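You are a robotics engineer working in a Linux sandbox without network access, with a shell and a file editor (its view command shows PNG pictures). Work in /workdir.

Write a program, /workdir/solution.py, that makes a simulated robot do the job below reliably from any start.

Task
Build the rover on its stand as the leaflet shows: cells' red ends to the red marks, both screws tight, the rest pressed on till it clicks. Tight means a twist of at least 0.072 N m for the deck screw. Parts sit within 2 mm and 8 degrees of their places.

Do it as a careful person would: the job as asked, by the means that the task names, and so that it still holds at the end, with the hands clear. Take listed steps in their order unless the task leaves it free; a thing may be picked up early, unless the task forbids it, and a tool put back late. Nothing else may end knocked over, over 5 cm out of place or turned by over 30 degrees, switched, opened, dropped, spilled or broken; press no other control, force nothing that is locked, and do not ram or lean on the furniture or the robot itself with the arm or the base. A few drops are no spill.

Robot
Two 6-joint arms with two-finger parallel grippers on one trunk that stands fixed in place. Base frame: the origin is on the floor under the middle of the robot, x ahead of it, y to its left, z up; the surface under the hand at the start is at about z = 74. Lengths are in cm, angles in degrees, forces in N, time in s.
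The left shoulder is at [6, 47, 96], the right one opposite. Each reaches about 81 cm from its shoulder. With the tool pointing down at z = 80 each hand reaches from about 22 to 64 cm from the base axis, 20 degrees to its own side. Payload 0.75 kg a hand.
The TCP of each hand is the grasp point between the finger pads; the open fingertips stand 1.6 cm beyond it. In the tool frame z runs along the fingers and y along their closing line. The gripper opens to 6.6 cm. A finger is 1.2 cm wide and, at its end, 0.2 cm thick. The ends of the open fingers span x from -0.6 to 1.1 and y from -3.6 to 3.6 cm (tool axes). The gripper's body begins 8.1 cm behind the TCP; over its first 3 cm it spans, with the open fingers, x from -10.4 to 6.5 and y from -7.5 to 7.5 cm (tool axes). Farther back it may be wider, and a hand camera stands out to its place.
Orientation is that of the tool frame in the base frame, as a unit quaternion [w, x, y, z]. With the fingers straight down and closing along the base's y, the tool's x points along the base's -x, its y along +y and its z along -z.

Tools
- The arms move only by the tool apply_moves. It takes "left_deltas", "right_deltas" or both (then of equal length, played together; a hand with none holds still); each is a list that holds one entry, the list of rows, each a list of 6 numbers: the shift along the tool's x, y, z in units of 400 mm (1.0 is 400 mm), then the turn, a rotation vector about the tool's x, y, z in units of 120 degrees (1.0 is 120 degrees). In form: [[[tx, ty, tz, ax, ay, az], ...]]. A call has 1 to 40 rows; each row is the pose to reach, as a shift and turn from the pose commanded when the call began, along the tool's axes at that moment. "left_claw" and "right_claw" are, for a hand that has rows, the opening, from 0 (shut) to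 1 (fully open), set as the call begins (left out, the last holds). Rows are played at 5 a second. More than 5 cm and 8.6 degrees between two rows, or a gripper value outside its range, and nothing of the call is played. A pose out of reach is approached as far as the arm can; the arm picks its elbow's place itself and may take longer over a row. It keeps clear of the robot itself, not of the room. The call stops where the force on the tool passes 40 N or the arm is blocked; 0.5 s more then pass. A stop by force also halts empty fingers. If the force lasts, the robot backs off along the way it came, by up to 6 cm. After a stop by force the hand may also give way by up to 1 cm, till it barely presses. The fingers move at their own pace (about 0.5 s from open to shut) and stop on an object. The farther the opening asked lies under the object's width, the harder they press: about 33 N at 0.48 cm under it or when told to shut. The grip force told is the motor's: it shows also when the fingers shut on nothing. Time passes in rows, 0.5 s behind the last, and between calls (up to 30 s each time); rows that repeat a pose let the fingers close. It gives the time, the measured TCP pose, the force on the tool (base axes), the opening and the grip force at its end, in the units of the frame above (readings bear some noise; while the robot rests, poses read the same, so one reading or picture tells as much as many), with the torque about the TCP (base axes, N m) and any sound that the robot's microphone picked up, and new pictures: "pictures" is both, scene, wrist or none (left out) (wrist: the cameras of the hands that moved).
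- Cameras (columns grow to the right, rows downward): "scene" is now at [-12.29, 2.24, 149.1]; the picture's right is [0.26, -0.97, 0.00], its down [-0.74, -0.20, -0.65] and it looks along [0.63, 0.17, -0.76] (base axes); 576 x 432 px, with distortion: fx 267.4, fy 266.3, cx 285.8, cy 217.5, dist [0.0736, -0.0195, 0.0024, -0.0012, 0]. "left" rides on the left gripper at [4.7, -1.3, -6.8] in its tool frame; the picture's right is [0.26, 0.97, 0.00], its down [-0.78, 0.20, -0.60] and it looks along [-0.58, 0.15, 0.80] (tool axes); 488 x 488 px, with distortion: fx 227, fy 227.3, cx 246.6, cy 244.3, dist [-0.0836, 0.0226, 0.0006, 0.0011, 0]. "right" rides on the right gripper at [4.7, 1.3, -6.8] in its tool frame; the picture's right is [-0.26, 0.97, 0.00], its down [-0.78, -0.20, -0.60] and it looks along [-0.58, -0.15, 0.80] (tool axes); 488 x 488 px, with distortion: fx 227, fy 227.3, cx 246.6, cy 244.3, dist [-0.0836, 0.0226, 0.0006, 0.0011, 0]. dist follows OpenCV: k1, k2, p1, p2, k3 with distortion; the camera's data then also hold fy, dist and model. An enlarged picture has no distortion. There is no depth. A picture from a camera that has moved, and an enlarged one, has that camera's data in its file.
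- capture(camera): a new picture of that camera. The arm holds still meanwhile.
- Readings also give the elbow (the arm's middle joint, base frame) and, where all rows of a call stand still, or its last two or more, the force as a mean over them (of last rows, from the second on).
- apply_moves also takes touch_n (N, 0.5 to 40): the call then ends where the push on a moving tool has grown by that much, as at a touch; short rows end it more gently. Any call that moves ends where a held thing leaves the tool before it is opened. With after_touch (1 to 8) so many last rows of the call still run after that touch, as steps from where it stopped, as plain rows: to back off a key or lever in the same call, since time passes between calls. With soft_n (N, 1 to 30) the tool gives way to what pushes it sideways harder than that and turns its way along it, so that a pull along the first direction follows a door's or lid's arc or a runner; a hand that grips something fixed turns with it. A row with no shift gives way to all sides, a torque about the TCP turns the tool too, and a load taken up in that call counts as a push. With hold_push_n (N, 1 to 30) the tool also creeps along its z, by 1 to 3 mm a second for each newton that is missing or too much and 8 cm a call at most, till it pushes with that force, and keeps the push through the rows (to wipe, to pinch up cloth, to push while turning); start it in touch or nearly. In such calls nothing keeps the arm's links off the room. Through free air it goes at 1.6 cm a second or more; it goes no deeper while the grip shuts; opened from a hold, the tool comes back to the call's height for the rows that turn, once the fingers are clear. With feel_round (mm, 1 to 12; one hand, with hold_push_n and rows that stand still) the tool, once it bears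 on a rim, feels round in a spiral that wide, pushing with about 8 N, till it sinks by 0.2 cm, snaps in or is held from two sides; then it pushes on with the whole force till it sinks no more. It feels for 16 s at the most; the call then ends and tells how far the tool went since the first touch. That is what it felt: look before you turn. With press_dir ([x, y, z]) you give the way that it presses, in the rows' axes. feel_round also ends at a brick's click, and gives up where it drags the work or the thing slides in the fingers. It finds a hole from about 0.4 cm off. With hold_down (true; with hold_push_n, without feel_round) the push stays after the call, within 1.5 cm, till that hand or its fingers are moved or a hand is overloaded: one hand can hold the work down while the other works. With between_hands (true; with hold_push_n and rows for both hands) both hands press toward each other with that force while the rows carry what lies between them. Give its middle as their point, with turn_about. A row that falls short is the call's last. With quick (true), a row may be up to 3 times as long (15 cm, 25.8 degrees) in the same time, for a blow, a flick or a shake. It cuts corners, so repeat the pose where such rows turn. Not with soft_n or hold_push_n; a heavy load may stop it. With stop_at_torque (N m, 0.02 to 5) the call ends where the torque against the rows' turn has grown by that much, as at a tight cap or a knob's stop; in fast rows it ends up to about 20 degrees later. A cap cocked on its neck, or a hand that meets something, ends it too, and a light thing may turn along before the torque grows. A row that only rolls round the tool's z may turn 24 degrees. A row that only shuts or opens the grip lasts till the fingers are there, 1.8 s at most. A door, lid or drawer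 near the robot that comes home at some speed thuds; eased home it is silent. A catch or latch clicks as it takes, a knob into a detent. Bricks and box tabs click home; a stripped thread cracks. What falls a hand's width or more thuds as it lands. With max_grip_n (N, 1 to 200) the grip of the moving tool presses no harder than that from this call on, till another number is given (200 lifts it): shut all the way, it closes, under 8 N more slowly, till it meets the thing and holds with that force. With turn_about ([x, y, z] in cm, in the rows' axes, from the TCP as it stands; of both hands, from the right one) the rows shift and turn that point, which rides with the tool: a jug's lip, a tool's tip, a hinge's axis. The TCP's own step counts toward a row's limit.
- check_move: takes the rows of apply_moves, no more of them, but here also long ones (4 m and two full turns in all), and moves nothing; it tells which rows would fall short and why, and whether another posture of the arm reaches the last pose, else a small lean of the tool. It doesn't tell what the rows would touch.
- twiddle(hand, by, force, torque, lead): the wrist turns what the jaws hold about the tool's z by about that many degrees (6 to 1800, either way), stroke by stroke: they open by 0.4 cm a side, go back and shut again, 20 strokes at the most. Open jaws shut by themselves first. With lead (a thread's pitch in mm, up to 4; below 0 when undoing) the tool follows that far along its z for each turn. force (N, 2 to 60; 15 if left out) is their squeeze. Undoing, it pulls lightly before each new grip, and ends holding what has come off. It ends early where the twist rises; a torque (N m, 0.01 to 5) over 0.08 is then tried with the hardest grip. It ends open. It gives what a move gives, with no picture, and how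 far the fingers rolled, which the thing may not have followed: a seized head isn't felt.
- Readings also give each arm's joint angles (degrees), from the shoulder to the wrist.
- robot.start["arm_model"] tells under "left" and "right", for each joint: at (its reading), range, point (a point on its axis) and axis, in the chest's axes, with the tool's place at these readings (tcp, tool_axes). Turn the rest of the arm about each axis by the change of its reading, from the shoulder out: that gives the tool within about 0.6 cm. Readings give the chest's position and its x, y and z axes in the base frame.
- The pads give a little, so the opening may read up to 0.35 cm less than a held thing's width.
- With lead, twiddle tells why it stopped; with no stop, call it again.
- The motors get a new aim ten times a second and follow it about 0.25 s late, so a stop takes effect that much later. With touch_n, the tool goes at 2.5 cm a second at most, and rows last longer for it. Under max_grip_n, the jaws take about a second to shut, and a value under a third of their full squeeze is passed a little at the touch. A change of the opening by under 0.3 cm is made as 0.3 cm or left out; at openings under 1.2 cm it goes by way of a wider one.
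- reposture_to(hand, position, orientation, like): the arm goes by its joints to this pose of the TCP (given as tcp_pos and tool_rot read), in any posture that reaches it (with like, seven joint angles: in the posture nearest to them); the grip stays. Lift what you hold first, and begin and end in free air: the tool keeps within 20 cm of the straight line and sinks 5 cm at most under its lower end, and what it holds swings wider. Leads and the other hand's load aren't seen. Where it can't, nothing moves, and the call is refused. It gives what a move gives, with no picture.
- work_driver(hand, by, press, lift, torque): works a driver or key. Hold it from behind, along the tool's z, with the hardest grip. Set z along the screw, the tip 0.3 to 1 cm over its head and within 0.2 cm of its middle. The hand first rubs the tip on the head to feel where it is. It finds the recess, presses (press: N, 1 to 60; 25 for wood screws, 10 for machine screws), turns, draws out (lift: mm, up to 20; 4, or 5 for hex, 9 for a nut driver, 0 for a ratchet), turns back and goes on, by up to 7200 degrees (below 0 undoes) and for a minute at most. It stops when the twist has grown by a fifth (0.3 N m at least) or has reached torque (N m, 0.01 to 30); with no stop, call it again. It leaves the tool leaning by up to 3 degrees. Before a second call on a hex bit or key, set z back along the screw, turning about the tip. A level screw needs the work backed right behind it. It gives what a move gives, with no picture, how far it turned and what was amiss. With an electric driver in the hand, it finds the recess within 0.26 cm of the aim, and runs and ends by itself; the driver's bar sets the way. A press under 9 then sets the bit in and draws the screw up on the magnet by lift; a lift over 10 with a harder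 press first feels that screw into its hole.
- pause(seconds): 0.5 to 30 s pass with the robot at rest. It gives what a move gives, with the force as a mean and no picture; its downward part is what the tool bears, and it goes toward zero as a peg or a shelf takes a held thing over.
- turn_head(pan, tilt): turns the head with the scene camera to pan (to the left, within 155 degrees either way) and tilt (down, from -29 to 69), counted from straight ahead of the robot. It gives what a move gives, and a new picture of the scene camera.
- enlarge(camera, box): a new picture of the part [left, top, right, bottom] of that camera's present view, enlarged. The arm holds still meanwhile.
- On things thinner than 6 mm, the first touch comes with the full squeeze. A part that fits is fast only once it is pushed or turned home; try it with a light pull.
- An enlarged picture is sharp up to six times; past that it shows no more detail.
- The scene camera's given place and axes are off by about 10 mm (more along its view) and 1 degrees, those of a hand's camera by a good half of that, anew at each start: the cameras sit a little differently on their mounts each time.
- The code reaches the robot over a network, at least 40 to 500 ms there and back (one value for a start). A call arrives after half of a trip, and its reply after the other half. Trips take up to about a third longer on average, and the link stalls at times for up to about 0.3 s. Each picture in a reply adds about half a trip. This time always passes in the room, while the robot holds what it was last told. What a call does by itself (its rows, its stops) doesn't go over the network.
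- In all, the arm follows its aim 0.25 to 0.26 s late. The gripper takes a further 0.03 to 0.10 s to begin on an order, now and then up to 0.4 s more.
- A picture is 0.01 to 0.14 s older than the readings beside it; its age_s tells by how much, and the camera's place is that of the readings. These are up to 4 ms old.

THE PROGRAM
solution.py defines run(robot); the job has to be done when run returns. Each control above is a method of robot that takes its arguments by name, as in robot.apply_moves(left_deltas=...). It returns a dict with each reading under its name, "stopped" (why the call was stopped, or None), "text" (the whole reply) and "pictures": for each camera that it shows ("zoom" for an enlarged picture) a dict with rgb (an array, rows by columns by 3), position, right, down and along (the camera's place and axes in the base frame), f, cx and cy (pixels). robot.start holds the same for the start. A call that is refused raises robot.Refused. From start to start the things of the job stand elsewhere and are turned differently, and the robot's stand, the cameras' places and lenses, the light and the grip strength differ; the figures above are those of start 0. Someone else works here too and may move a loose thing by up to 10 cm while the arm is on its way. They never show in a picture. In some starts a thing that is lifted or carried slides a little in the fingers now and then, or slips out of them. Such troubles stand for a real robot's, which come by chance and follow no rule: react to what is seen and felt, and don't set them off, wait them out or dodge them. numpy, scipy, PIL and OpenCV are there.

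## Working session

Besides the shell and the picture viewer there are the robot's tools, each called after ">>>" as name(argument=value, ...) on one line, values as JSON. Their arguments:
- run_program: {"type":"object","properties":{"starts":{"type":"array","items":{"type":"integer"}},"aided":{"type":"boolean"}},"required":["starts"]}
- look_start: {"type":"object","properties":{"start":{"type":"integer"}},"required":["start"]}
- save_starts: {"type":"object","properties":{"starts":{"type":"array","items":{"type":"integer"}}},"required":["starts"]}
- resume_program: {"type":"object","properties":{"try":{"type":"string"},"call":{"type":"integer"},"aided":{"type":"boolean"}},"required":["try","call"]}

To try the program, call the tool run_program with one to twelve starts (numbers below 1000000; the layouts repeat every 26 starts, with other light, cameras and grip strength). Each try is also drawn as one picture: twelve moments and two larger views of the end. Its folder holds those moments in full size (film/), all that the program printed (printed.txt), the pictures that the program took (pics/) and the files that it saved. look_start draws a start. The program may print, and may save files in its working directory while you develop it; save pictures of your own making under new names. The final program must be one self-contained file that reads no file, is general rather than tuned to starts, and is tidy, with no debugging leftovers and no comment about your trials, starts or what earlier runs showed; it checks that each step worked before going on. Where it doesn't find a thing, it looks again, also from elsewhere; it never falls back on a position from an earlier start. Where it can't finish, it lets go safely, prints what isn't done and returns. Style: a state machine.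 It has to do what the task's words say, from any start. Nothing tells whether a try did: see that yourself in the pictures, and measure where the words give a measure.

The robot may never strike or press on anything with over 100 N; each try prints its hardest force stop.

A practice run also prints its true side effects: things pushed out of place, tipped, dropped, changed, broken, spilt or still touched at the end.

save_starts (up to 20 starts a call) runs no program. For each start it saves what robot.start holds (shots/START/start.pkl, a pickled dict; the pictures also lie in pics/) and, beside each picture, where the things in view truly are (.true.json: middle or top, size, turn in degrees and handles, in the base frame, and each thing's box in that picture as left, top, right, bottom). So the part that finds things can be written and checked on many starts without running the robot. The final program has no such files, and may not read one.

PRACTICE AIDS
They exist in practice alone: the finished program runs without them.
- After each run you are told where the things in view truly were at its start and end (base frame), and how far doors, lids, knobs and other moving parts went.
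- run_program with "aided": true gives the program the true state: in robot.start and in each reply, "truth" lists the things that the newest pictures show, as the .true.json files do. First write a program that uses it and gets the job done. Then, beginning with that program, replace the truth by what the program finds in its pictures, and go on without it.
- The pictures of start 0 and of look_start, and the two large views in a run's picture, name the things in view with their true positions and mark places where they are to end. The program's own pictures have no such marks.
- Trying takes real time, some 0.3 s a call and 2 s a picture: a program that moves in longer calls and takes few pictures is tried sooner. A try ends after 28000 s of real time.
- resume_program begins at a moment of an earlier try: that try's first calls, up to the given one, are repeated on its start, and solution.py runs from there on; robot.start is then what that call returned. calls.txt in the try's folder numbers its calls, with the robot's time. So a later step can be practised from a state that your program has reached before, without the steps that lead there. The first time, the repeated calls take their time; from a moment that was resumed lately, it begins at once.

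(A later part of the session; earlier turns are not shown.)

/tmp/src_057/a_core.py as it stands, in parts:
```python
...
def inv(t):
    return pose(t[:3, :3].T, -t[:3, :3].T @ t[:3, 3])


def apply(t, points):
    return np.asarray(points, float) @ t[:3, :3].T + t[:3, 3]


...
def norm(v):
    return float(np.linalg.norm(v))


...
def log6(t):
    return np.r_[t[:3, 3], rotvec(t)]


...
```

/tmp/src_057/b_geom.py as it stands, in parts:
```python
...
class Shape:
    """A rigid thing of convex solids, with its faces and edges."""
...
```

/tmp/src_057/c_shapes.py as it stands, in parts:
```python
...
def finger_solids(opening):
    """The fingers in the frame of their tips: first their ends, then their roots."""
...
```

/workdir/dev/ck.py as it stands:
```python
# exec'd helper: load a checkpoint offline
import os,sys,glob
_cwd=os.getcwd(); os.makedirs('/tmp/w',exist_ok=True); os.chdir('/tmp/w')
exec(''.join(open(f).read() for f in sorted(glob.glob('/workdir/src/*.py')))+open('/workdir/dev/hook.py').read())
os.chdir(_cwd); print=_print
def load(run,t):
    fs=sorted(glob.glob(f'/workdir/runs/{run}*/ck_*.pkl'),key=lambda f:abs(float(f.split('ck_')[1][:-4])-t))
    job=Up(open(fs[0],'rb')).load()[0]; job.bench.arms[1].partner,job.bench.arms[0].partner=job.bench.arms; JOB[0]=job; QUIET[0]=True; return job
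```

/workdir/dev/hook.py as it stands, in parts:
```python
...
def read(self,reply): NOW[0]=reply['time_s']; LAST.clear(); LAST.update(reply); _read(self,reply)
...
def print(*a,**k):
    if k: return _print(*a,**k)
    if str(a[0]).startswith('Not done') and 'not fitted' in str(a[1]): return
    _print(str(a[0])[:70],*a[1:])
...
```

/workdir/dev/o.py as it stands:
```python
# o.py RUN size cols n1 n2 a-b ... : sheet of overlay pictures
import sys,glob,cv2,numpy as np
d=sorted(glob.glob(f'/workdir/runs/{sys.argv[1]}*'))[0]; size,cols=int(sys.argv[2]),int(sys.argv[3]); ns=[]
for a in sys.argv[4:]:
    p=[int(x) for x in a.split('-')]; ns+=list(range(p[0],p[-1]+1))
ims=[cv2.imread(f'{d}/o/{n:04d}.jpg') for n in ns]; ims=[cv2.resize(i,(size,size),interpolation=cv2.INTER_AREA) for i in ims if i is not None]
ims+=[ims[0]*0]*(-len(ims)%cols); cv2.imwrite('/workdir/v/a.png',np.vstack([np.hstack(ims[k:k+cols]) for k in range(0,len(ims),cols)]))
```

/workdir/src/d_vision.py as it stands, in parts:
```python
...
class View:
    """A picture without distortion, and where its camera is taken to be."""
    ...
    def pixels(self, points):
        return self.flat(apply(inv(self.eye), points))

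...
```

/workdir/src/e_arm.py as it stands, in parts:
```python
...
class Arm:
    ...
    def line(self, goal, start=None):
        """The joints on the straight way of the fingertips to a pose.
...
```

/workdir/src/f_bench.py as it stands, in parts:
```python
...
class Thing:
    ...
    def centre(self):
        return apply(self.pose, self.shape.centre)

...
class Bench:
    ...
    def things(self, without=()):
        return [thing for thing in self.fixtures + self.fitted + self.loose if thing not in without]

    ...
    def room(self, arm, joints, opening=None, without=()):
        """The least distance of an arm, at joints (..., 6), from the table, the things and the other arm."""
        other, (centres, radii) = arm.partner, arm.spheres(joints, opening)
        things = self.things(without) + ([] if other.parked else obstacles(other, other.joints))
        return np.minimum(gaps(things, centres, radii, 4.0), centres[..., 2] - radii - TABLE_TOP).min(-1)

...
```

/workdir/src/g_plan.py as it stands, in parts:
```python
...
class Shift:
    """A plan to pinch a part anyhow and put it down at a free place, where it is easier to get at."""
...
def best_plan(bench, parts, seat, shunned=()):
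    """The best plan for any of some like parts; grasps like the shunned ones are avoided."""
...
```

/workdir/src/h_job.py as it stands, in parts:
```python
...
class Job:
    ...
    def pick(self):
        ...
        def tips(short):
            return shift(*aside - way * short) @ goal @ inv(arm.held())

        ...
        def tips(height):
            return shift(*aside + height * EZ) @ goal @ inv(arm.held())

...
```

```bash
cd /workdir; ls runs | grep 067; tail -5 runs/067_start68/printed.txt; tail -8 runs/067_start68/notes.txt | cut -c1-200; ls -la runs/067_start68 | head -20; free -m; df -h /workdir | tail -1; du -sh runs; for r in 56 70; do echo == $r; grep -v "^   #\|CK call\| R \| P " runs/067_start$r/notes.txt | grep -B2 '!!' | grep -v "^--\|^recover" | cut -c1-170 | head -70; done
```

```text
067_start102
067_start56
067_start64
067_start66
067_start68
067_start70
067_start74
067_start95
 R 0: m [ 4  4 -2] 0.4 F [1 0 6] g 1.74 30.3  #69
check t340 w240 motor
   #70 built 0.85 sh0.32 [-0.02  0.01  0.01  0.02 -0.03 -0.18] n7 r0.7 0.2s
   #71 motor 0.56 sh0.80 [ 0.05 -0.01 -0.01  0.62  0.78  0.13] n1 r0.7 0.1s
  check (np.float64(0.56), array([-0.01,  0.05,  0.01,  0.79,  0.61, -0.13]))
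CK call 169
choose t350 w243 clip
pick t350 w315 clip left cost 11.7 direct False clip tilt 40>50 w3.4 at [28. 30. 75.]
total 29732
drwxr-xr-x   5 agent agent    4096 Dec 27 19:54 .
drwxr-xr-x 136 agent agent    4096 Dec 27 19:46 ..
-rw-r--r--   1 agent agent    3650 Jan  1  1970 calls.txt
-rw-r--r--   1 agent agent 9649208 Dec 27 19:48 ck_164.3.pkl
-rw-r--r--   1 agent agent 9666371 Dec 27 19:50 ck_270.5.pkl
-rw-r--r--   1 agent agent 9684708 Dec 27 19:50 ck_350.0.pkl
drwxr-xr-x   2 agent agent    4096 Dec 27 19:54 film
-rw-r--r--   1 agent agent 1218891 Jan  1  1970 film.png
-rw-r--r--   1 agent agent    6705 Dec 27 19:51 notes.txt
drwxr-xr-x   2 agent agent    4096 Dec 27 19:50 o
drwxr-xr-x   2 agent agent    4096 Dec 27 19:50 pics
-rw-r--r--   1 agent agent       0 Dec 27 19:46 printed.txt
-rw-r--r--   1 agent agent  175554 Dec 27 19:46 solution.py
-rw-r--r--   1 agent agent   11642 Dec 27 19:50 torque.txt
               total        used        free      shared  buff/cache   available
Mem:            3984         436        2669          13        1155        3548
Swap:              0           0           0
/dev/vda        252G   27G   55G  33% /
25G	runs
== 56
choose t159 w115 motor
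pick t159 w134 motor left cost 5.8 direct False wheel tilt 36>36 wNone at [64.  4. 77.]
  !! Trouble("the grip on the wheel is 0.0 cm wide, which doesn't fit")
choose t202 w148 motor
pick t205 w176 motor left cost 17.0 direct False wheel tilt 53>53 wNone at [66.  1. 76.]
  !! Trouble('the wheel is not where it was')
choose t228 w182 motor
pick t230 w193 motor left cost 33.1 direct False wheel tilt 62>62 wNone at [66.  1. 76.]
  !! Trouble('the left arm did not get where it was sent')
choose t248 w202 motor
pick t248 w212 motor left cost 24.7 direct False wheel tilt 60>60 wNone at [66.  1. 76.]
  !! Trouble('the left arm did not get where it was sent')
insert t349 w268 motor
  hold 11 [ 4.27 -3.46  0.43] 60
  !! Trouble('the rover sits askew on its stand')
reseat t386 w302 motor
  drag [-0.2  -0.22 -0.36] [-0.2 -0.   0. ] [-1. -0.  0.] [ 4.36 -3.48  0.45] [ 0.04 -0.12  0.48  5.64 -0.04 -0.63]
  !! Trouble('the rover sits askew on its stand')
choose t1218 w1350 deck
pick t1218 w1354 deck right cost 8.0 direct False deck tilt 1>0 w5.79 at [45. -8. 76.]
  !! Trouble("the grip on the deck is 0.0 cm wide, which doesn't fit")
pick t1275 w1380 deck right cost 11.1 direct False deck tilt 10>10 w5.79 at [45. -9. 76.]
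   > 536 apply_moves stopped in row 4 (right hand): the held thing left the tool; the commanded pose is now the measured one
  !! Trouble('the right arm was stopped: stopped in row 4 (right hand): the held thing left the tool; the commanded pose is now the measured one')
pick t1307 w1401 deck right cost 9.7 direct False deck tilt 10>10 w5.79 at [45. -8. 76.]
   > 551 apply_moves stopped in row 3 (right hand): the held thing left the tool; the commanded pose is now the measured one
  !! Trouble('the right arm was stopped: stopped in row 3 (right hand): the held thing left the tool; the commanded pose is now the measured one')
choose t1746 w1736 screw
pick t1746 w1737 screw left cost 0.9 direct True screw tilt 20>20 w0.9 at [32. -9. 75.]
  !! Trouble('the screw is not where it was')
choose t1771 w1750 screw
pick t1771 w1753 screw right cost 9.0 direct False screw tilt 0>0 wNone at [33. -3. 75.]
  !! Trouble('the screw is not where it was')
choose t2662 w2330 green dome
pick t2662 w2330 green dome left cost 6.2 direct True green dome tilt 12>80 w1.3 at [32. -0. 75.]
  !! Trouble('the green dome is not where it was')
   > 1242 apply_moves heard: snap
choose t3117 w2691 wheel
  !! Trouble('there is no way to bring the wheel to its place')
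pick t3143 w2718 wheel left cost 28.7 direct False wheel tilt 51>51 wNone at [66.  1. 76.]
   > 1279 apply_moves stopped in row 6 (left hand): the held thing left the tool; the commanded pose is now the measured one
  !! Trouble('the left arm was stopped: stopped in row 6 (left hand): the held thing left the tool; the commanded pose is now the measured one')
hunt t3178 w2732 wheel
choose t3204 w2753 wheel
  !! Trouble('there is no way to bring the wheel to its place')
hunt t3207 w2756 wheel
choose t3229 w2776 wheel
  !! Trouble('there is no way to bring the wheel to its place')
hunt t3233 w2779 wheel
choose t3258 w2801 wheel
  !! Trouble('there is no way to bring the wheel to its place')
choose t3261 w2804 wheel
hunt t3261 w2804 wheel
  !! Trouble('the wheel is nowhere to be seen')
hunt t3495 w2970 wheel
choose t3514 w2989 wheel
  !! Trouble('there is no way to bring the wheel to its place')
hunt t3518 w2991 wheel
choose t3542 w3013 wheel
  !! Trouble('there is no way to bring the wheel to its place')
hunt t3546 w3016 wheel
choose t3572 w3041 wheel
  !! Trouble('there is no way to bring the wheel to its place')
hunt t3576 w3043 wheel
choose t3600 w3064 wheel
  !! Trouble('there is no way to bring the wheel to its place')
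== 70
choose t134 w114 motor
pick t134 w140 motor right cost 7.8 direct False clip tilt 33>33 wNone at [56. -2. 75.]
  !! Trouble("the grip on the clip is 0.0 cm wide, which doesn't fit")
  hold 10 [ 3.94 -3.89  0.22] 60
   > 217 apply_moves stopped in row 5 (right hand): the force on the tool passed its limit at 40 N (the readings are from after the stop); the commanded pose is now the m
  !! Trouble('the right arm was stopped: stopped in row 5 (right hand): the force on the tool passed its limit at 40 N (the readings are from after the stop); the command
choose t541 w927 clip
pick t541 w935 clip right cost 14.2 direct False clip tilt 30>30 w3.4 at [ 48. -14.  75.]
  !! Trouble('the clip is not where it was')
  watch 2 [ 0.17  0.07 -0.06  0.37 -0.73  0.09] [ 0.17 -0.86  0.49]
  hold 22 [-3.97 -3.76  0.32] 40
  !! Trouble('something blocks the right arm')
choose t1704 w1766 controller
drive t1704 w1766 controller
  !! Trouble('the rover sits askew on its stand')
choose t2455 w2276 wheel
pick t2455 w2280 wheel left cost 0.5 direct True wheel tilt 10>10 w5.2 at [46. 29. 77.]
  !! Trouble('the wheel is not where it was')
insert t2893 w2689 wheel
  hold 16 [ 3.97 -3.64  0.32] 40
  !! Trouble('the wheel does not go into its place')
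set_down t3066 w2863 wheel
   > 1245 apply_moves heard: thud | stopped in row 11 (left hand): the held thing left the tool; the commanded pose is now the measured one
  !! Trouble('the left arm was stopped: stopped in row 11 (left hand): the held thing left the tool; the commanded pose is now the measured one')
choose t3131 w2914 wheel
pick t3131 w2914 wheel left cost 0.2 direct True wheel tilt 25>20 w5.2 at [34. 21. 84.]
  !! Trouble('the wheel is not where it was')
choose t3157 w2930 wheel
pick t3157 w2931 wheel left cost 2.3 direct True wheel tilt 8>30 w5.2 at [34. 19. 80.]
  !! Trouble('the wheel is not where it was')
choose t3197 w2964 wheel
pick t3197 w2972 wheel left cost 7.5 direct True wheel tilt 20>15 w1.88 at [43. 21. 82.]
  !! Trouble('the wheel is not where it was')
choose t3243 w3007 wheel
pick t3243 w3022 wheel left cost 8.3 direct True wheel tilt 28>30 w1.88 at [43. 21. 82.]
  !! Trouble('the wheel is not where it was')
choose t3338 w3086 wheel
pick t3338 w3087 wheel left cost 2.9 direct True wheel tilt 20>31 w5.2 at [34. 18. 82.]
  !! Trouble('the wheel is not where it was')
choose t3348 w3091 wheel
pick t3351 w3094 wheel left cost 4.4 direct True wheel tilt 26>20 w5.2 at [34. 18. 83.]
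  !! Trouble('the wheel is not where it was')
choose t3357 w3096 wheel
hunt t3359 w3098 wheel
  !! Trouble('the wheel is nowhere to be seen')
choose t3709 w3357 wheel
pick t3709 w3393 wheel left cost 14.5 direct True wheel tilt 19>20 w1.88 at [42. 21. 81.]
  !! Trouble('the wheel is not where it was')
```

```bash
cd /workdir && awk '/^choose t159/{p=1} p{print; n++} n>44{exit}' runs/067_start56/notes.txt | cut -c1-170; cat > dev/t84.py <<'E'
exec(open('/workdir/dev/ck.py').read())
import resource
rss=lambda: resource.getrusage(resource.RUSAGE_SELF).ru_maxrss/1024
print('start',rss())
job=load('067_start68',350); b=job.bench
print('loaded',rss())
t0=time.time(); parts=[p for p in b.loose if p.kind=='clip']
p=best_plan(b,parts,job.todo[0]); print(p.cost,rss(),time.time()-t0)
t0=time.time(); p=Shift(b,parts[0]); print(p.cost,rss(),time.time()-t0)
E
python3 dev/t84.py
```

```text
choose t159 w115 motor
pick t159 w134 motor left cost 5.8 direct False wheel tilt 36>36 wNone at [64.  4. 77.]
   #52 wheel 0.75 sh0.93 [-0.14  0.02  0.22 -2.06 -1.07 -0.87] n1 r0.8 0.3s
   #53 wheel 0.73 sh0.93 [ 0.09 -0.01 -0.09  0.05  7.58 -0.01] n1 r0.8 0.3s
  !! Trouble("the grip on the wheel is 0.0 cm wide, which doesn't fit")
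recover t198 w146 motor
CK call 107
choose t202 w148 motor
   #54 wheel 0.53 sh0.79 [  1.88  -2.95  -0.93 -13.71  -3.14  11.26] n49 r2.5 1.2s
   #55 wheel 0.17 sh0.67 [ 0.92 -3.07 -0.38 -7.32  1.89 -1.87] n2 r2.5 0.2s
pick t205 w176 motor left cost 17.0 direct False wheel tilt 53>53 wNone at [66.  1. 76.]
   #56 wheel 0.25 sh0.63 [-0.86  0.54 -0.81  0.94 -3.72  2.29] n1 r0.8 0.1s
  !! Trouble('the wheel is not where it was')
recover t227 w182 motor
CK call 113
choose t228 w182 motor
   #57 wheel 0.43 sh0.79 [-1.3   0.5  -0.01  2.83 -2.15  9.82] n49 r2.5 0.9s
   #58 wheel 0.57 sh0.94 [ 0.17 -0.64  1.03 30.43 -1.65  5.88] n2 r2.5 0.1s
pick t230 w193 motor left cost 33.1 direct False wheel tilt 62>62 wNone at [66.  1. 76.]
   #59 wheel 0.62 sh0.94 [-0.1   0.04  0.16  0.2  -2.76  7.04] n1 r0.8 0.1s
  !! Trouble('the left arm did not get where it was sent')
recover t244 w201 motor
CK call 121
choose t248 w202 motor
pick t248 w212 motor left cost 24.7 direct False wheel tilt 60>60 wNone at [66.  1. 76.]
   #60 wheel 0.75 sh0.95 [  0.22  -0.06  -0.09  -0.4    6.52 -12.77] n1 r0.8 0.3s
  !! Trouble('the left arm did not get where it was sent')
recover t258 w216 motor
CK call 127
choose t263 w217 motor
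pick t263 w228 motor left cost 6.3 direct False green dome tilt 7>7 wNone at [58. 15. 75.]
   #61 green dome 0.85 sh1.00 [-0.11 -0.06 -0.37  0.17  0.14 -0.14] n1 r0.8 0.1s
   #62 green dome 0.86 sh1.00 [-0.09 -0.07 -0.3   0.44  0.29 -0.16] n1 r0.8 0.1s
  touch -0.01
   #63 green dome 0.88 sh1.00 [-0.07 -0.08 -0.26  0.81  0.19 -0.28] n1 r0.5 0.2s
  off [ 0.08 -0.03  0.08]
set_down t301 w242 motor
  down -0.07
   #64 green dome 0.81 sh1.00 [ 0.08 -0.25 -0.3   0.27  0.53  5.05] n25 r1.5 0.1s
   #65 green dome 0.27 sh1.00 [-0.17 -0.09 -0.18 -0.54 -3.92 13.21] n1 r1.5 0.1s
CK call 147
choose t315 w250 motor
pick t315 w256 motor left cost 1.9 direct True motor tilt 20>20 w1.87 at [46.  0. 75.]
   #66 motor 0.79 sh1.00 [ 0.04 -0.03  0.04 -0.18  0.05 -0.15] n1 r0.8 0.1s
   #67 motor 0.80 sh0.95 [-0.02 -0.01  0.04 -0.06  0.1   0.07] n1 r0.8 0.1s
start 97.21484375
loaded 97.21484375
11.703441638911809 924.11328125 40.192355155944824
-0.007999998006866228 924.11328125 2.5414984226226807
```

```bash
cd /workdir && python3 dev/o.py 067_start56 400 5 52-56 58-60; grep -n "^def wheel_solids" -A10 src/c_shapes.py; sed -n 170,205p src/c_shapes.py
```

```text
103:def wheel_solids():
104-    tyre = lathe([(2.43, 0), (2.6, 0.17), (2.6, 1.69), (2.43, 1.86)], "black", sides=40)
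105-    return moved(TO_X, tyre + rod(0.605, (-0.52, 0), "yellow") + spot(0.28, -0.52, "black")
106-                 + rod(1.79, (1.86, 1.88), "yellow", sides=32) + spot(0.49, 1.88, "grey"))
107-
108-
109-def bit_solids():
110-    """The end of the electric driver's shaft, from the tip."""
111-    return (lathe([(0.08, 0), (0.25, 0.55), (0.3, 0.97), (0.3, 2.44)], "shiny", sides=12)
112-            + rod(0.335, (2.44, 4.0), "shiny", sides=16))
113-
SHAPES = {name: Shape(solids) for name, solids in SOLIDS.items()}


def resting(kind, down, raised=0.0):
    """The pose of a part that lies on the face nearest to a direction, with its centre over the origin."""
    shape = SHAPES[kind]
    faces = ConvexHull(shape.points).equations
    face = faces[(faces[:, :3] @ unit(down)).argmax()]
    t = pose(Rotation.align_vectors([-EZ], [face[:3]])[0].as_matrix())
    return shift(*-apply(t, shape.centre)[:2], raised - face[3]) @ t


# For each kind of part: the colour to look for, and how it can lie. First come the ways in which the kit is laid out.
LOOKS = {"motor": ("yellow", [-EZ, EZ], [-EX, EY]), "clip": ("orange", [EY], [-EZ, EZ, EX]), "cell": ("sky", [-EZ], []),
         "bumper": ("black", [-EZ], [(0, 0.2, 1), -EY, EY]), "deck": ("grey", [-EZ], []),
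         "screw": ("glitter", [(0, 1, -0.2)], [EZ, -EZ]), "controller": ("navy", [-EZ], [EZ, EX, -EX]),
         "shield": ("green", [-EZ], [EZ, EX]), "sonar": ("navy", [(0, -1, -0.08)], [-EZ, (0, 1, 0.15)]),
         "red dome": ("red", [EY], [-EZ]), "green dome": ("green", [EY], [-EZ]), "antenna": ("black", [EY], [-EZ]),
         "wheel": ("black", [-EZ], [EX, (-1, 0, -0.25)])}
TABLE_RESTS = {kind: [(resting(kind, down), 0.0 if k < len(usual) else 0.5) for k, down in enumerate(usual + rare)]
               for kind, (_, usual, rare) in LOOKS.items()}
PROPPED = {"wheel": [resting("wheel", -EZ, 0.4)], "deck": [resting("deck", -EZ, 1.2)]}
USUAL_RESTS = {kind: [t for t, risk in rests if not risk] + PROPPED.get(kind, []) for kind, rests in TABLE_RESTS.items()}
RESTS = {kind: USUAL_RESTS[kind] + [t for t, risk in rests if risk] for kind, rests in TABLE_RESTS.items()}
RESTS["holder"], RESTS["driver"], PROPPED["driver"] = [np.eye(4)], [IN_HOLDER], [IN_HOLDER]
ROUND = {"cell": EX, "wheel": EX, "screw": EZ, "antenna": EZ, "red dome": EZ, "green dome": EZ}  # about these axes
KIT = {"deck": 1, "wheel": 2, "motor": 2, "cell": 2, "controller": 1, "sonar": 1, "shield": 1, "clip": 2, "red dome": 1,
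       "green dome": 1, "bumper": 1, "antenna": 1, "screw": 2}


def untwisted(kind, t, like):
    """The pose of a part that looks the same as a given one and is nearest to another."""
    axis = ROUND.get(kind, 0 * EZ)
    return t @ spin(*axis * (rotvec(inv(t) @ like) @ axis))
```

View /workdir/v/a.png

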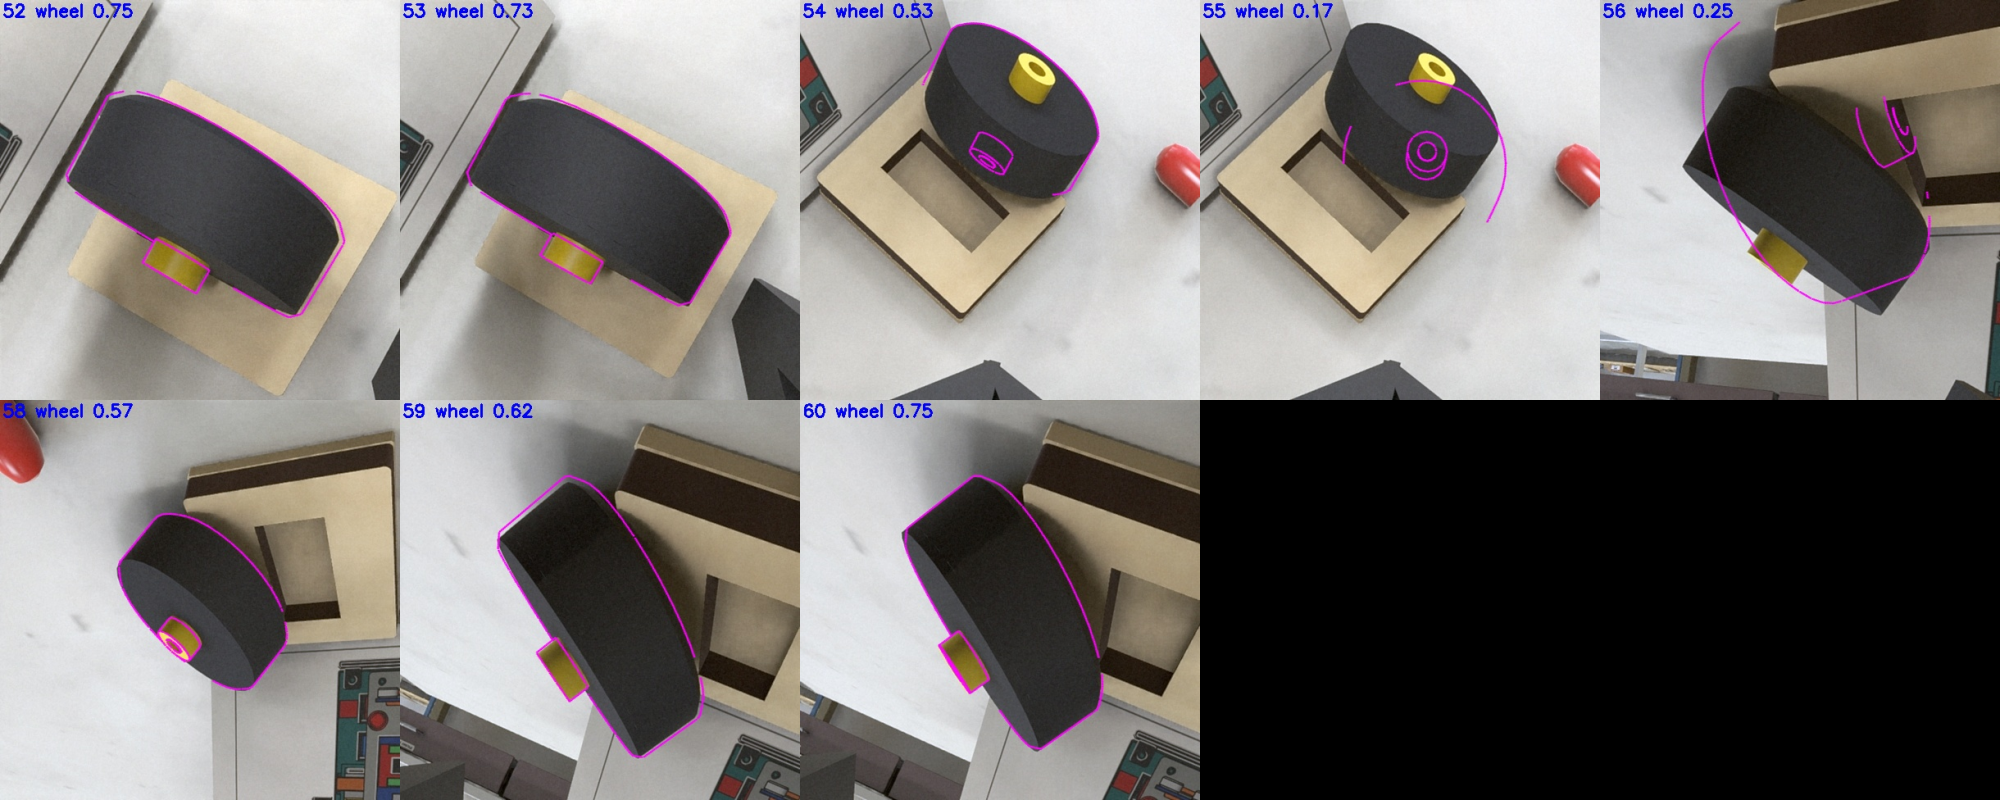

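```bash
cd /workdir && awk '/^choose t1218/{p=1} p{print; n++} n>36{exit}' runs/067_start56/notes.txt | cut -c1-150; grep -n "pick t1746" -B12 -A22 runs/067_start56/notes.txt | cut -c1-150
```

```text
choose t1218 w1350 deck
pick t1218 w1354 deck right cost 8.0 direct False deck tilt 1>0 w5.79 at [45. -8. 76.]
   #153 deck 0.82 sh0.94 [ 0.04 -0.14 -0.15 -0.43 -0.07 -0.14] n1 r0.8 0.1s
   #154 deck 0.84 sh0.81 [ 0.02  0.05  0.01  0.24  0.1  -0.02] n1 r0.8 0.2s
  !! Trouble("the grip on the deck is 0.0 cm wide, which doesn't fit")
recover t1265 w1371 deck
CK call 526
choose t1269 w1373 deck
   #155 deck 0.82 sh0.95 [-0.07 -0.07  0.03  0.01 -0.09 -0.04] n73 r2.5 0.3s
pick t1275 w1380 deck right cost 11.1 direct False deck tilt 10>10 w5.79 at [45. -9. 76.]
   #156 deck 0.85 sh0.82 [-0.02  0.01 -0.08 -0.38  0.06  0.02] n1 r0.8 0.2s
   #157 deck 0.89 sh0.76 [-0.01 -0.    0.01  0.03 -0.   -0.04] n1 r0.8 0.3s
   > 536 apply_moves stopped in row 4 (right hand): the held thing left the tool; the commanded pose is now the measured one
  !! Trouble('the right arm was stopped: stopped in row 4 (right hand): the held thing left the tool; the commanded pose is now the measured one')
recover t1297 w1390 deck
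CK call 538
choose t1299 w1391 deck
hunt t1299 w1391 deck
   #158 deck 0.46 sh0.93 [ -5.71  -1.33   1.3   -0.91  -0.57 -81.76] n72 r5.8 0.5s
   #159 deck 0.87 sh0.91 [ -3.19  -0.51  -0.18 -11.44   1.3  -14.65] n700 r5.0 1.9s
   #160 deck 0.90 sh0.91 [-0.   -0.   -0.03 -0.22 -0.08  0.01] n1 r2.5 0.1s
CK call 542
choose t1307 w1398 deck
pick t1307 w1401 deck right cost 9.7 direct False deck tilt 10>10 w5.79 at [45. -8. 76.]
   #161 deck 0.88 sh0.98 [ 0.03  0.06  0.    0.32 -0.38  0.09] n1 r0.8 0.1s
   #162 deck 0.89 sh0.93 [ 0.02  0.01  0.03 -0.09  0.05 -0.02] n1 r0.8 0.1s
   > 551 apply_moves stopped in row 3 (right hand): the held thing left the tool; the commanded pose is now the measured one
  !! Trouble('the right arm was stopped: stopped in row 3 (right hand): the held thing left the tool; the commanded pose is now the measured one')
recover t1328 w1409 deck
CK call 556
choose t1336 w1413 deck
   #163 deck 0.62 sh0.92 [-0.26  2.52 -0.11 -5.47 -0.6  -0.39] n73 r2.5 0.3s
pick t1339 w1421 deck left cost 5.3 direct True deck tilt 20>20 w5.79 at [45. -6. 76.]
   #164 deck 0.48 sh0.96 [ 0.04 -0.1  -0.1  -7.45 -0.32  0.04] n1 r0.8 0.1s
   #165 deck 0.64 sh0.93 [ 0.07 -0.04 -0.23 -5.77 -1.65  0.4 ] n1 r0.8 0.1s
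carry t1378 w1435 deck
   #166 deck 0.68 sh0.84 [ 0.03  0.   -0.03 -0.4  -0.14  0.09] n7 r0.9 0.1s
419-   #221 screw 0.78 sh1.00 [-0.   -0.05 -0.05 -0.22  0.18 -1.69] n1 r0.5 0.3s
420-  off [ 0.02 -0.14  0.18]
421-carry t1721 w1716 screw
422-   #222 screw 0.88 sh0.91 [-0.02  0.02  0.18  0.65  2.85  5.81] n7 r0.9 0.7s
423-set_down t1721 w1717 screw
424-   #223 screw 0.75 sh0.91 [-0.01 -0.07  0.02 -0.08 -3.79 -0.82] n7 r0.9 0.9s
425-   #224 screw 0.75 sh0.91 [-0.01 -0.07  0.02 -0.08 -3.79 -0.82] n25 r0.9 2.7s
426-  down 0.01
427-   #225 screw 0.86 sh1.00 [ -0.02  -0.17  -0.01   0.05   2.1  179.57] n2 r1.5 0.4s
428-   #226 screw 0.69 sh1.00 [  0.01   0.19   0.34   2.38   0.92 -16.58] n25 r1.5 0.3s
429-CK call 716
430-choose t1746 w1736 screw
431:pick t1746 w1737 screw left cost 0.9 direct True screw tilt 20>20 w0.9 at [32. -9. 75.]
432-   #227 screw -0.00 sh1.00 [ 0.  0.  0. -0. -0. -0.] n1 r0.8 0.4s
433-  !! Trouble('the screw is not where it was')
434-recover t1760 w1742 screw
435-CK call 720
436-choose t1762 w1742 screw
437-   #228 screw -1.00 sh0.00 [0. 0. 0. 0. 0. 0.] n2 r2.5 0.1s
438-   #229 screw -1.00 sh0.00 [0. 0. 0. 0. 0. 0.] n25 r2.5 0.1s
439-hunt t1764 w1745 screw
440-   #230 screw 0.69 sh1.00 [  -0.01   -0.04    0.3    -4.09 -122.48  108.43] n26 r1.0 0.2s
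441-   #231 screw 0.67 sh1.00 [  0.24   0.41  -0.71  -1.35   0.09 -24.15] n26 r1.0 0.2s
442-   #232 screw -0.00 sh0.41 [  0.39  -0.55   0.02  -0.11  -0.05 -12.04] n26 r1.0 0.3s
443-   #233 screw 0.72 sh1.00 [-0.08 -0.31 -0.44 -0.89 -0.14 -1.67] n2 r2.5 0.5s
444-   #234 screw 0.73 sh1.00 [ -0.17  -0.55  -0.1    1.72   0.5  -26.31] n25 r2.5 0.5s
445-CK call 726
446-choose t1771 w1750 screw
447-pick t1771 w1753 screw right cost 9.0 direct False screw tilt 0>0 wNone at [33. -3. 75.]
448-   #235 screw 0.42 sh1.00 [ 0.17  0.2  -0.12 -4.43 -2.17  0.44] n1 r0.8 0.3s
449-  !! Trouble('the screw is not where it was')
450-recover t1786 w1758 screw
451-CK call 730
452-choose t1787 w1759 screw
453-   #236 screw 0.57 sh1.00 [ 0.19  0.12 -0.04 -4.49 -2.92  9.03] n2 r2.5 0.4s
```

```bash
cd /workdir && python3 dev/o.py 067_start56 400 5 153-157 159 161-164; cat > dev/t85.py <<'E'
exec(open('/workdir/dev/ck.py').read())
import pickle
for n in (154,157,162,165):
    d=pickle.load(open(f'/workdir/runs/067_start56/o/{n:04d}.pkl','rb'))
    t=d['others'][0][1]; print(n,d['pose'][:3,3].round(2), log6(d['pose'])[3:].round(1), (inv(d['pose'])@t)[:3].round(2).tolist(), d['opening'])
for t in (1218,1269,1307):
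    job=load('067_start56',t); b=job.bench
    p=best_plan(b,[p for p in b.loose if p.kind=='deck'],job.todo[0],job.shunned); print(p.cost,p.pick[:3].round(2).tolist(),p.opening)
print([ (t.kind,t.centre.round(1),(t.shape.high-t.shape.low).round(1)) for t in b.things() if norm(t.centre-p.part.centre)<14])
E
python3 dev/t85.py; grep -n "^def deck_solids" -A14 src/c_shapes.py; sed -n 520,540p runs/067_start56/calls.txt | cut -c1-150
```

```text
154 [44.74 -8.55 76.14] [  0.3   0.3 -81.5] [[-0.01, 1.0, 0.0, 0.03], [1.0, 0.01, -0.0, 0.17], [-0.0, 0.0, -1.0, 0.8]] [1.43, 6.59]
157 [44.64 -8.61 76.1 ] [  0.    0.  -81.5] [[0.0, 1.0, 0.0, 0.1], [0.98, -0.0, 0.17, -1.28], [0.17, 0.0, -0.98, 0.75]] [1.43, 6.59]
162 [44.54 -8.11 76.13] [  0.1   0.1 -81.7] [[0.0, 1.0, -0.0, -0.01], [0.98, -0.0, 0.18, 0.31], [0.18, -0.0, -0.98, 0.98]] [1.43, 6.59]
165 [44.38 -5.74 75.7 ] [-13.4 -15.4 -80.9] [[-0.03, -0.99, -0.1, 0.34], [-0.95, -0.0, 0.32, -1.48], [-0.32, 0.1, -0.94, 1.08]] [6.59, 2.9]
8.025200584647951 [[0.0, 1.0, 0.0, 0.0], [1.0, 0.0, -0.0, 0.3], [-0.0, -0.0, -1.0, -0.55]] 6.6
11.085526172471987 [[0.0, 1.0, 0.0, 0.0], [0.98, 0.0, 0.17, -1.16], [0.17, -0.0, -0.98, -0.55]] 6.6
9.735475169289503 [[-0.0, 1.0, -0.0, 0.0], [0.98, -0.0, 0.17, 0.34], [0.17, 0.0, -0.98, -0.55]] 6.6
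[('holder', array([ 49.5, -20.5,  77.1]), array([10.6,  7. ,  7.1])), ('lump', array([ 40.7, -19.3,  74.6]), array([3.3, 6.7, 1.2])), ('lump', array([44.6, -8.7, 74.6]), array([ 3.8, 11. ,  1.2])), ('screw', array([58.4, -9.7, 74.4]), array([0.9, 0.9, 1.7])), ('deck', array([44.8, -8.1, 76.1]), array([ 5.8, 14.6,  1.6]))]
59:def deck_solids():
60-    out = prism(rounded(2.895, 7.3, 0.42) + [0, 0.3], (-0.8, 0), "grey") + peg(0.25, (0, 0.8), "grey", (0, 5.08))
61-    for hole in SCREW_HOLES:
62-        out += mirrored(spot(0.262, 0, "black", hole), 0)
63-    for x, colour in ((2.0, "red"), (-2.0, "green")):
64-        out += spot(0.795, 0, colour, (x, -3.1)) + peg(0.24, (0, 0.7), "grey", (x, -3.1))
65-    for half, y, top in ((0.59, 2.9, 0.6), (0.59, -1.1, 0.6), (0.79, -4.9, 0.7)):
66-        out += box((-half, half), (y - 0.15, y + 0.15), (0, top), "grey", 0.05)
67-    return out
68-
69-
70-def screw_solids(colour):
71-    return (lathe([(0.45, 0), (0.45, 0.28), (0.42, 0.365), (0.36, 0.42)], colour, sides=16)
72-            + lathe([(0.16, -1.29), (0.245, -1.19), (0.245, 0)], colour, sides=12))
73-
520 1259.6 s apply_moves
521 1261.2 s apply_moves
522 1262.8 s apply_moves
523 1264.6 s apply_moves
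524 1265.6 s reposture_to
525 1266.8 s apply_moves
526 1269.4 s apply_moves
527 1275.3 s apply_moves
528 1275.6 s enlarge
529 1285.2 s apply_moves
530 1285.5 s enlarge
531 1288.2 s apply_moves
532 1288.6 s enlarge
533 1291.4 s apply_moves
534 1293.6 s apply_moves
535 1295.2 s apply_moves
536 1297.2 s apply_moves
537 1298.3 s reposture_to
538 1299.3 s reposture_to
539 1302.5 s apply_moves
540 1302.8 s enlarge
```

View /workdir/v/a.png

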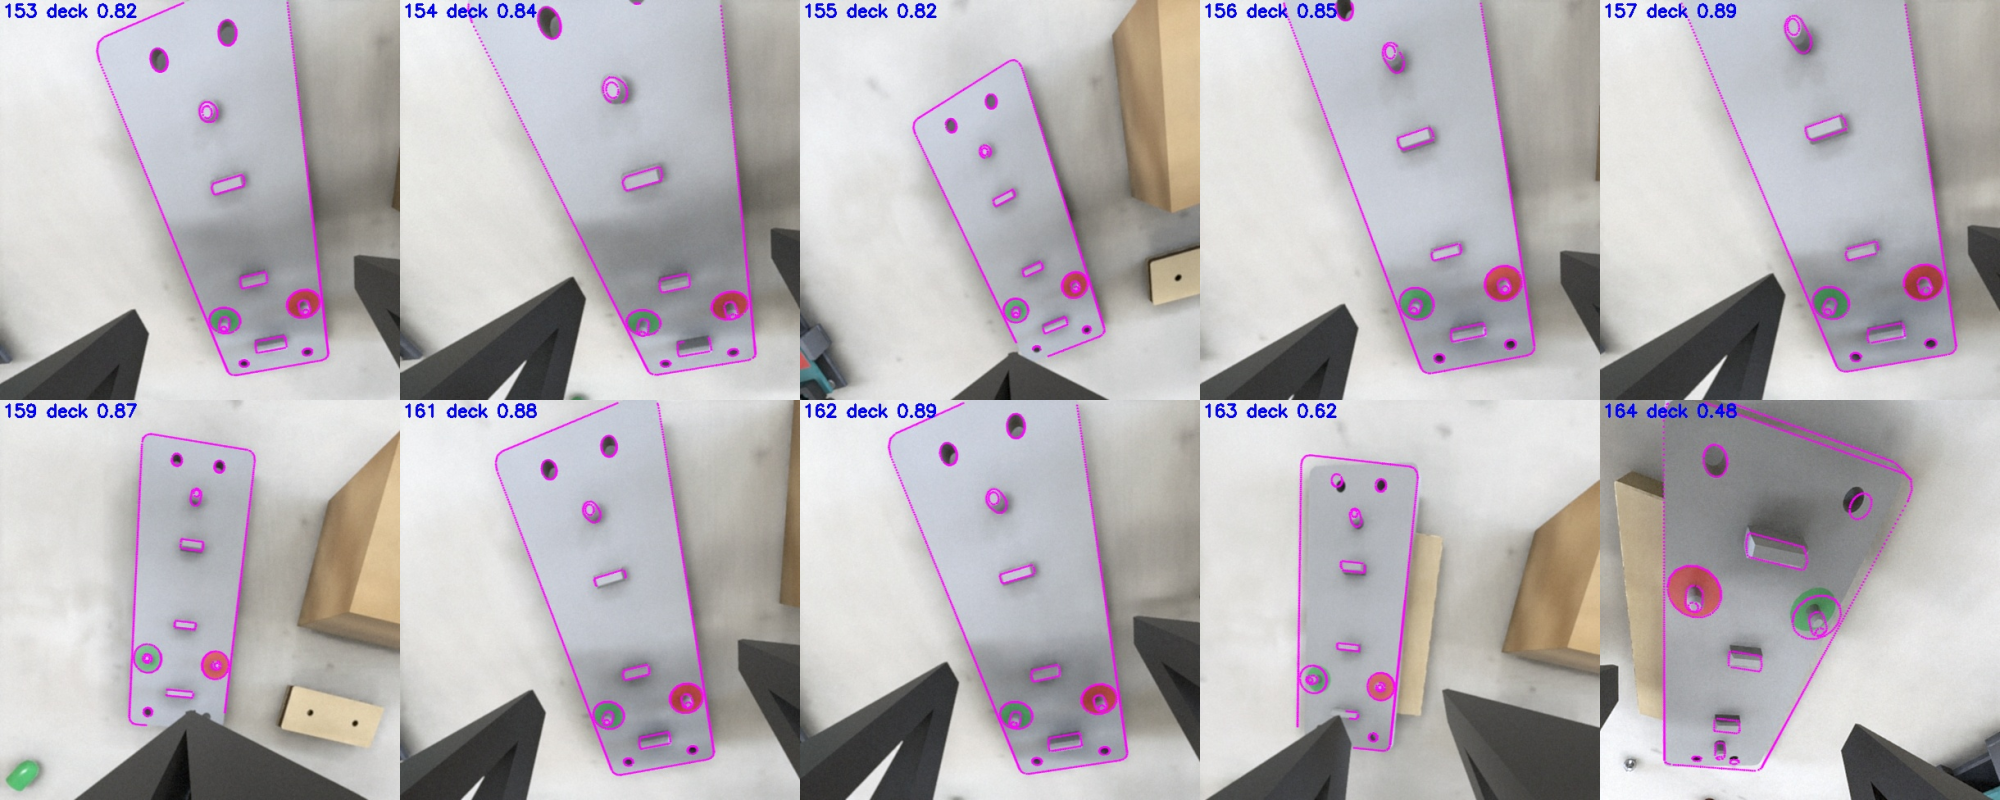

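```bash
cd /workdir && sed -n 20,74p dev/hook.py | cut -c1-260; cat dev/tq.sh; sed -n 508,524p runs/067_start56/calls.txt | tr '\n' ';'
```

```text
    return f
_read=Arm.read; LAST={}
def read(self,reply): NOW[0]=reply['time_s']; LAST.clear(); LAST.update(reply); _read(self,reply)
Arm.read=read
JOB=[None]
def traced(name):
    f=getattr(Job,name)
    @functools.wraps(f)
    def g(self,*a):
        if name=='choose': checkpoint(self)
        JOB[0]=self; QUIET[0]=name=='survey'; p=self.plan
        note(f'{name} t{NOW[0]:.0f} w{time.time()-T0:.0f}',self.todo[0].kind if self.todo else '',*([p.arm.hand,f'cost {p.cost:.1f} direct {p.direct} {p.part.kind} tilt {angle_between((p.part.pose@p.pick)[:3,2],-EZ):.0f}>{angle_between((p.goal@p.grasp)[:3,2],-
        try: return f(self,*a)
        except Exception as e:
            note('  !!',repr(e))
            if not isinstance(e,Trouble): traceback.print_exc()
            raise
    setattr(Job,name,g)
for _n in 'survey calibrate choose hunt pick carry set_down insert watch mend check poke take_driver lay_driver drive return_driver recover reseat finish abandon'.split():
    if hasattr(Job,_n): traced(_n)
def report(job,force,goal=None):
    b,p=job.bench,job.plan; a=job.arm; R=b.rover; goal=p.goal if goal is None else goal; sh=SHAPES['bit' if a.load is b.driver else p.part.kind]; F=np.array(LAST[a.hand+'_wrist_force']); text=a.heard
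    loc=lambda t,g:np.r_[R[:3,:3].T@step_to(g,t,sh.centre)[:3],R[:3,:3].T@step_to(g,t,sh.centre)[3:]]; I=lambda v:v.round().astype(int)
    if not a.load: note(f' P {force}',I(100*R[:3,:3].T@(a.tips()-job.poking)[:3,3]),'F',I(F),'g',a.opening,LAST[a.hand+'_gripper_force'],text); return
    t=a.tips()@a.held(); m=loc(t,goal); note(f' R {force}: m',I(m[:3]*100),f'{norm(m[3:]):.1f}','F',I(F),'g',a.opening,LAST[a.hand+'_gripper_force'],text,f'#{NPIC[0]}')
SEEN=[0,'feel',26]
_play=Arm.play; TQ=open('torque.txt','w')
def play(self,aims,opening=None,**o):
    t=_play(self,aims,opening,**o); h=self.hand
    print(HANDS.index(h),*np.r_[inverse(h,self.aim),self.joints,LAST[h+'_wrist_force'],LAST[h+'_torque']].round(3),file=TQ,flush=True); return t
Arm.play=play

import sys,types,glob,io
def brief(t): return ' | '.join(l for l in t.split('\n') if l and not re.match('(left|right)_|chest|head |time_s|(left|right) joints allow|stops so far',l))
class Proxy:
    def __init__(s,r): s.r=r; s.start=r.start; s.Refused=r.Refused
    def __getattr__(s,n):
        f=getattr(s.r,n)
        def g(**k):
            CALLS[0]+=1; r=f(**k)
            if 'time_s' in r: NOW[0]=r['time_s']
            t=brief(r.get('text',''))
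            if t and n!='enlarge': note('   >',CALLS[0],n,t[:400])
            return r
        return g
ROBOT=[None]
class Pk(pickle.Pickler):
    def persistent_id(s,o):
        if isinstance(o,Proxy): return ('robot',0)
        if isinstance(o,type) and globals().get(o.__name__) is o and o.__module__==__name__: return ('class',o.__name__)
        if isinstance(o,Shape): return next((('shape',k) for k,v in SHAPES.items() if v is o),None)
        if isinstance(o,Seat): return ('seat',SEATS.index(o))
        if isinstance(o,Plan): return ('none',0)
class Up(pickle.Unpickler):
    def persistent_load(s,p): return {'robot':lambda k:ROBOT[0],'class':lambda k:globals()[k],'shape':lambda k:SHAPES[k],'seat':lambda k:SEATS[k],'none':lambda k:None}[p[0]](p[1])
#!/bin/bash
# tq.sh RUN a b : hand | aim-joints | joints, force
sed -n "$2,$3p" /workdir/runs/$1*/torque.txt | awk -v n=$2 '{printf "%d h%s |", n++, $1; for(i=2;i<=7;i++) printf " %.1f", $i-$(i+6); printf " |"; for(i=8;i<=13;i++) printf " %.1f",$i; printf " | %.0f %.0f %.0f\n",$14,$15,$16}'
508 1218.3 s apply_moves;509 1227.4 s apply_moves;510 1234.8 s apply_moves;511 1240.4 s apply_moves;512 1240.7 s enlarge;513 1243.4 s apply_moves;514 1243.7 s enlarge;515 1246.5 s apply_moves;516 1248.3 s apply_moves;517 1250.1 s apply_moves;518 1252.1 s apply_moves;519 1254.0 s apply_moves;520 1259.6 s apply_moves;521 1261.2 s apply_moves;522 1262.8 s apply_moves;523 1264.6 s apply_moves;524 1265.6 s reposture_to;
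```

```bash
cd /workdir && cat > dev/t86.py <<'E'
exec(open('/workdir/dev/ck.py').read())
job=load('067_start56',1269); b=job.bench; a=b.arms[1]
T=np.loadtxt('/workdir/runs/067_start56/torque.txt')
deck=[p for p in b.loose if p.kind=='deck'][0]
for i,r in enumerate(T):
    if r[0]==1:
        t=inv(deck.pose)@a.tips(r[7:13])
        if abs(t[0,3])<0.5 and t[2,3]<1.2 and abs(t[1,3])<2: print(i,t[:3,3].round(2),(r[1:7]-r[7:13]).round(1),r[7:13].round(1),r[13:16], round(float(b.room(a,r[7:13],6.6,[deck])),1))
print(a.bias,a.band,a.state.reshape(5,6).round(2))
E
python3 dev/t86.py; grep -n "LIMITS\|RANGE" src/a_core.py | head
```

```text
357 [0.03 0.17 0.8 ] [ 0.2 -0.4 -0.2 -0.3 -0.1  0.6] [  43.7   51.4   59.8    3.8   67.3 -142. ] [-4.1 -3.4  3.2] 1.5
358 [ 0.06  0.29 -0.7 ] [ 0.1 -0.5 -0.4 -0.1  0.3  0.6] [  43.7   52.8   60.2    3.8   65.3 -141.8] [4.3 3.1 2.4] 1.0
359 [-0.04  0.47 -0.38] [ 0.3 -2.9 -0.6 -0.   0.3  0.5] [  43.7   52.7   59.7    3.7   65.6 -141.6] [-2.  -2.2 -4.2] 1.1
360 [-0.02  0.13 -0.76] [ 0.2 -0.6 -0.   0.   0.   0.2] [  43.8   53.    60.     3.9   65.7 -141.3] [-7.6 -7.9  2.1] 1.1
361 [-0.    0.42 -0.46] [-0.2 -3.1 -0.3  0.3 -0.2 -0.3] [  43.8   52.9   59.5    3.4   65.9 -141.2] [ 3.9  4.1 -3.8] 1.1
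362 [-0.05  0.36 -0.51] [-0.1 -3.1  0.1  0.2 -0.  -0.1] [  43.7   52.8   59.8    3.8   65.6 -141.5] [12.1 12.1 -3.6] 1.1
363 [ 0.01  0.44 -0.37] [ 0.  -2.9 -0.  -0.   0.   0.2] [  43.6   52.6   59.9    4.    65.5 -141.8] [ 7.4  6.8 -2.5] 1.1
364 [ 0.02  0.44 -0.33] [ 0.  -2.9  0.  -0.  -0.   0.2] [  43.5   52.6   59.9    4.    65.6 -141.8] [ 5.8  6.5 -3. ] 1.1
365 [ 0.02  0.45 -0.29] [ 0.  -2.8 -0.  -0.   0.   0.2] [  43.5   52.5   60.     4.    65.6 -141.8] [ 6.9  7.  -3.6] 1.1
366 [ 0.01  0.47 -0.27] [ 0.1 -2.8 -0.1 -0.   0.1  0.2] [  43.5   52.5   60.     4.    65.5 -141.8] [ 7.5  6.6 -3.1] 1.1
367 [ 0.    0.48 -0.25] [ 0.  -1.6 -0.3  0.  -0.   0. ] [  43.5   52.4   60.     4.    65.4 -141.8] [ 5.6  4.3 -0.4] 1.1
371 [ 0.15 -1.38  0.71] [-0.2 -0.4 -0.6  0.1 -0.2 -0.1] [  47.4   43.5   76.3   -4.8   51.5 -132.9] [-5.1 -4.7  3.1] 1.6
372 [ 0.09 -1.25 -0.58] [-0.  -0.3 -0.5 -0.2 -0.3 -0.1] [  47.3   45.    76.2   -4.5   50.  -133.1] [-5.9 -5.8  2.6] 1.2
373 [ 0.04 -1.12 -0.57] [ 0.  -0.4 -0.4 -0.2  0.  -0.1] [  47.2   45.1   76.1   -4.5   49.7 -133.1] [-3.6 -3.   1.4] 1.1
374 [ 0.05 -1.12 -0.59] [ 0.  -0.4 -0.4 -0.2  0.  -0.1] [  47.2   45.1   76.1   -4.5   49.7 -133.1] [-3.4 -4.1  2. ] 1.1
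378 [-0.47  0.18  0.97] [-0.1 -0.1 -0.7 -0.  -0.1  0.1] [  46.8   45.8   71.3   -4.3   53.5 -134. ] [-3.7 -4.5  2. ] 2.0
379 [-0.46  0.27 -0.69] [-0.  -0.3 -1.  -0.1  0.3  0. ] [  46.7   47.7   71.2   -4.3   51.9 -134. ] [-10.6 -10.1   2.3] 1.0
381 [-0.44  0.11 -0.64] [-0.3 -1.1  0.2  0.1 -0.2 -0.3] [  46.8   47.7   71.1   -4.4   52.5 -133.8] [3.7 4.1 2.5] 1.0
382 [-0.41  0.23 -0.58] [-0.2 -2.7 -0.6  0.1 -0.1 -0.2] [  46.7   47.6   71.1   -4.3   52.3 -134. ] [ 0.9  0.3 -4.2] 1.1
[ 0.    0.11 -0.16  0.   -0.04  0.  ] [0.18 0.39 0.36 0.08 0.12 0.18] [[ 0.05 -0.87 -0.66  0.05 -0.51  0.65]
 [ 0.97  0.11  0.34 -3.09  1.41 -1.97]
 [ 0.07 -0.1   0.58  0.03 -0.9   0.23]
 [-0.   -0.    0.   -0.   -0.   -0.  ]
 [ 0.    0.    0.    0.    0.    0.  ]]
```

```bash
cd /workdir && grep -n "touch\|fingers" runs/067_start56/notes.txt | cut -c1-120 | head -20; cat > dev/t87.py <<'E'
exec(open('/workdir/dev/ck.py').read())
import pickle
ims=[]
for n in (154,157,162):
    d=pickle.load(open(f'/workdir/runs/067_start56/o/{n:04d}.pkl','rb'))
    im=cv2.imdecode(d['jpg'],1); v=View(im[...,::-1].astype(np.float32),d['focal'],d['centre'],d['eye'])
    t=d['others'][0][1]; sh=Shape(finger_solids(6.6)[0]); S=2
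    im=cv2.resize(im,None,fx=S,fy=S,interpolation=cv2.INTER_CUBIC)
    P=(v.pixels(apply(t,sh.points))+0.5)*S-0.5
    for a,b in sh.ends: cv2.line(im,tuple(P[a].round().astype(int).tolist()),tuple(P[b].round().astype(int).tolist()),(0,255,255),1)
    ims.append(im[500:])
cv2.imwrite('/workdir/v/a.png',np.vstack(ims))
E
python3 dev/t87.py
```

```text
3:   #1 fingers 0.58 sh0.63 [ 0.01 -0.17  0.2  -1.03 -0.85 -2.44] n1 r1.0 0.1s
4:   #2 fingers 0.84 sh0.52 [-0.34 -0.63  1.18 -0.49 -0.96 -0.33] n1 r1.0 0.2s
5:   #3 fingers 0.88 sh0.60 [ 0.03 -0.01 -0.05 -0.06 -0.52  0.07] n1 r1.0 0.1s
38:   #36 fingers 0.67 sh0.57 [-0.06 -0.22  0.31  0.39 -0.09  2.24] n1 r1.0 0.0s
39:   #37 fingers 0.44 sh0.53 [-0.28  0.4   0.83  0.37 -0.17 -0.85] n1 r1.0 0.1s
40:   #38 fingers 0.44 sh0.51 [-0.25  0.39  0.76  0.35 -0.14 -1.11] n1 r1.0 0.1s
88:  touch -0.01
349:  touch -0.2
415:  touch -0.28
418:  touch -0.14
458:  touch -0.01
```

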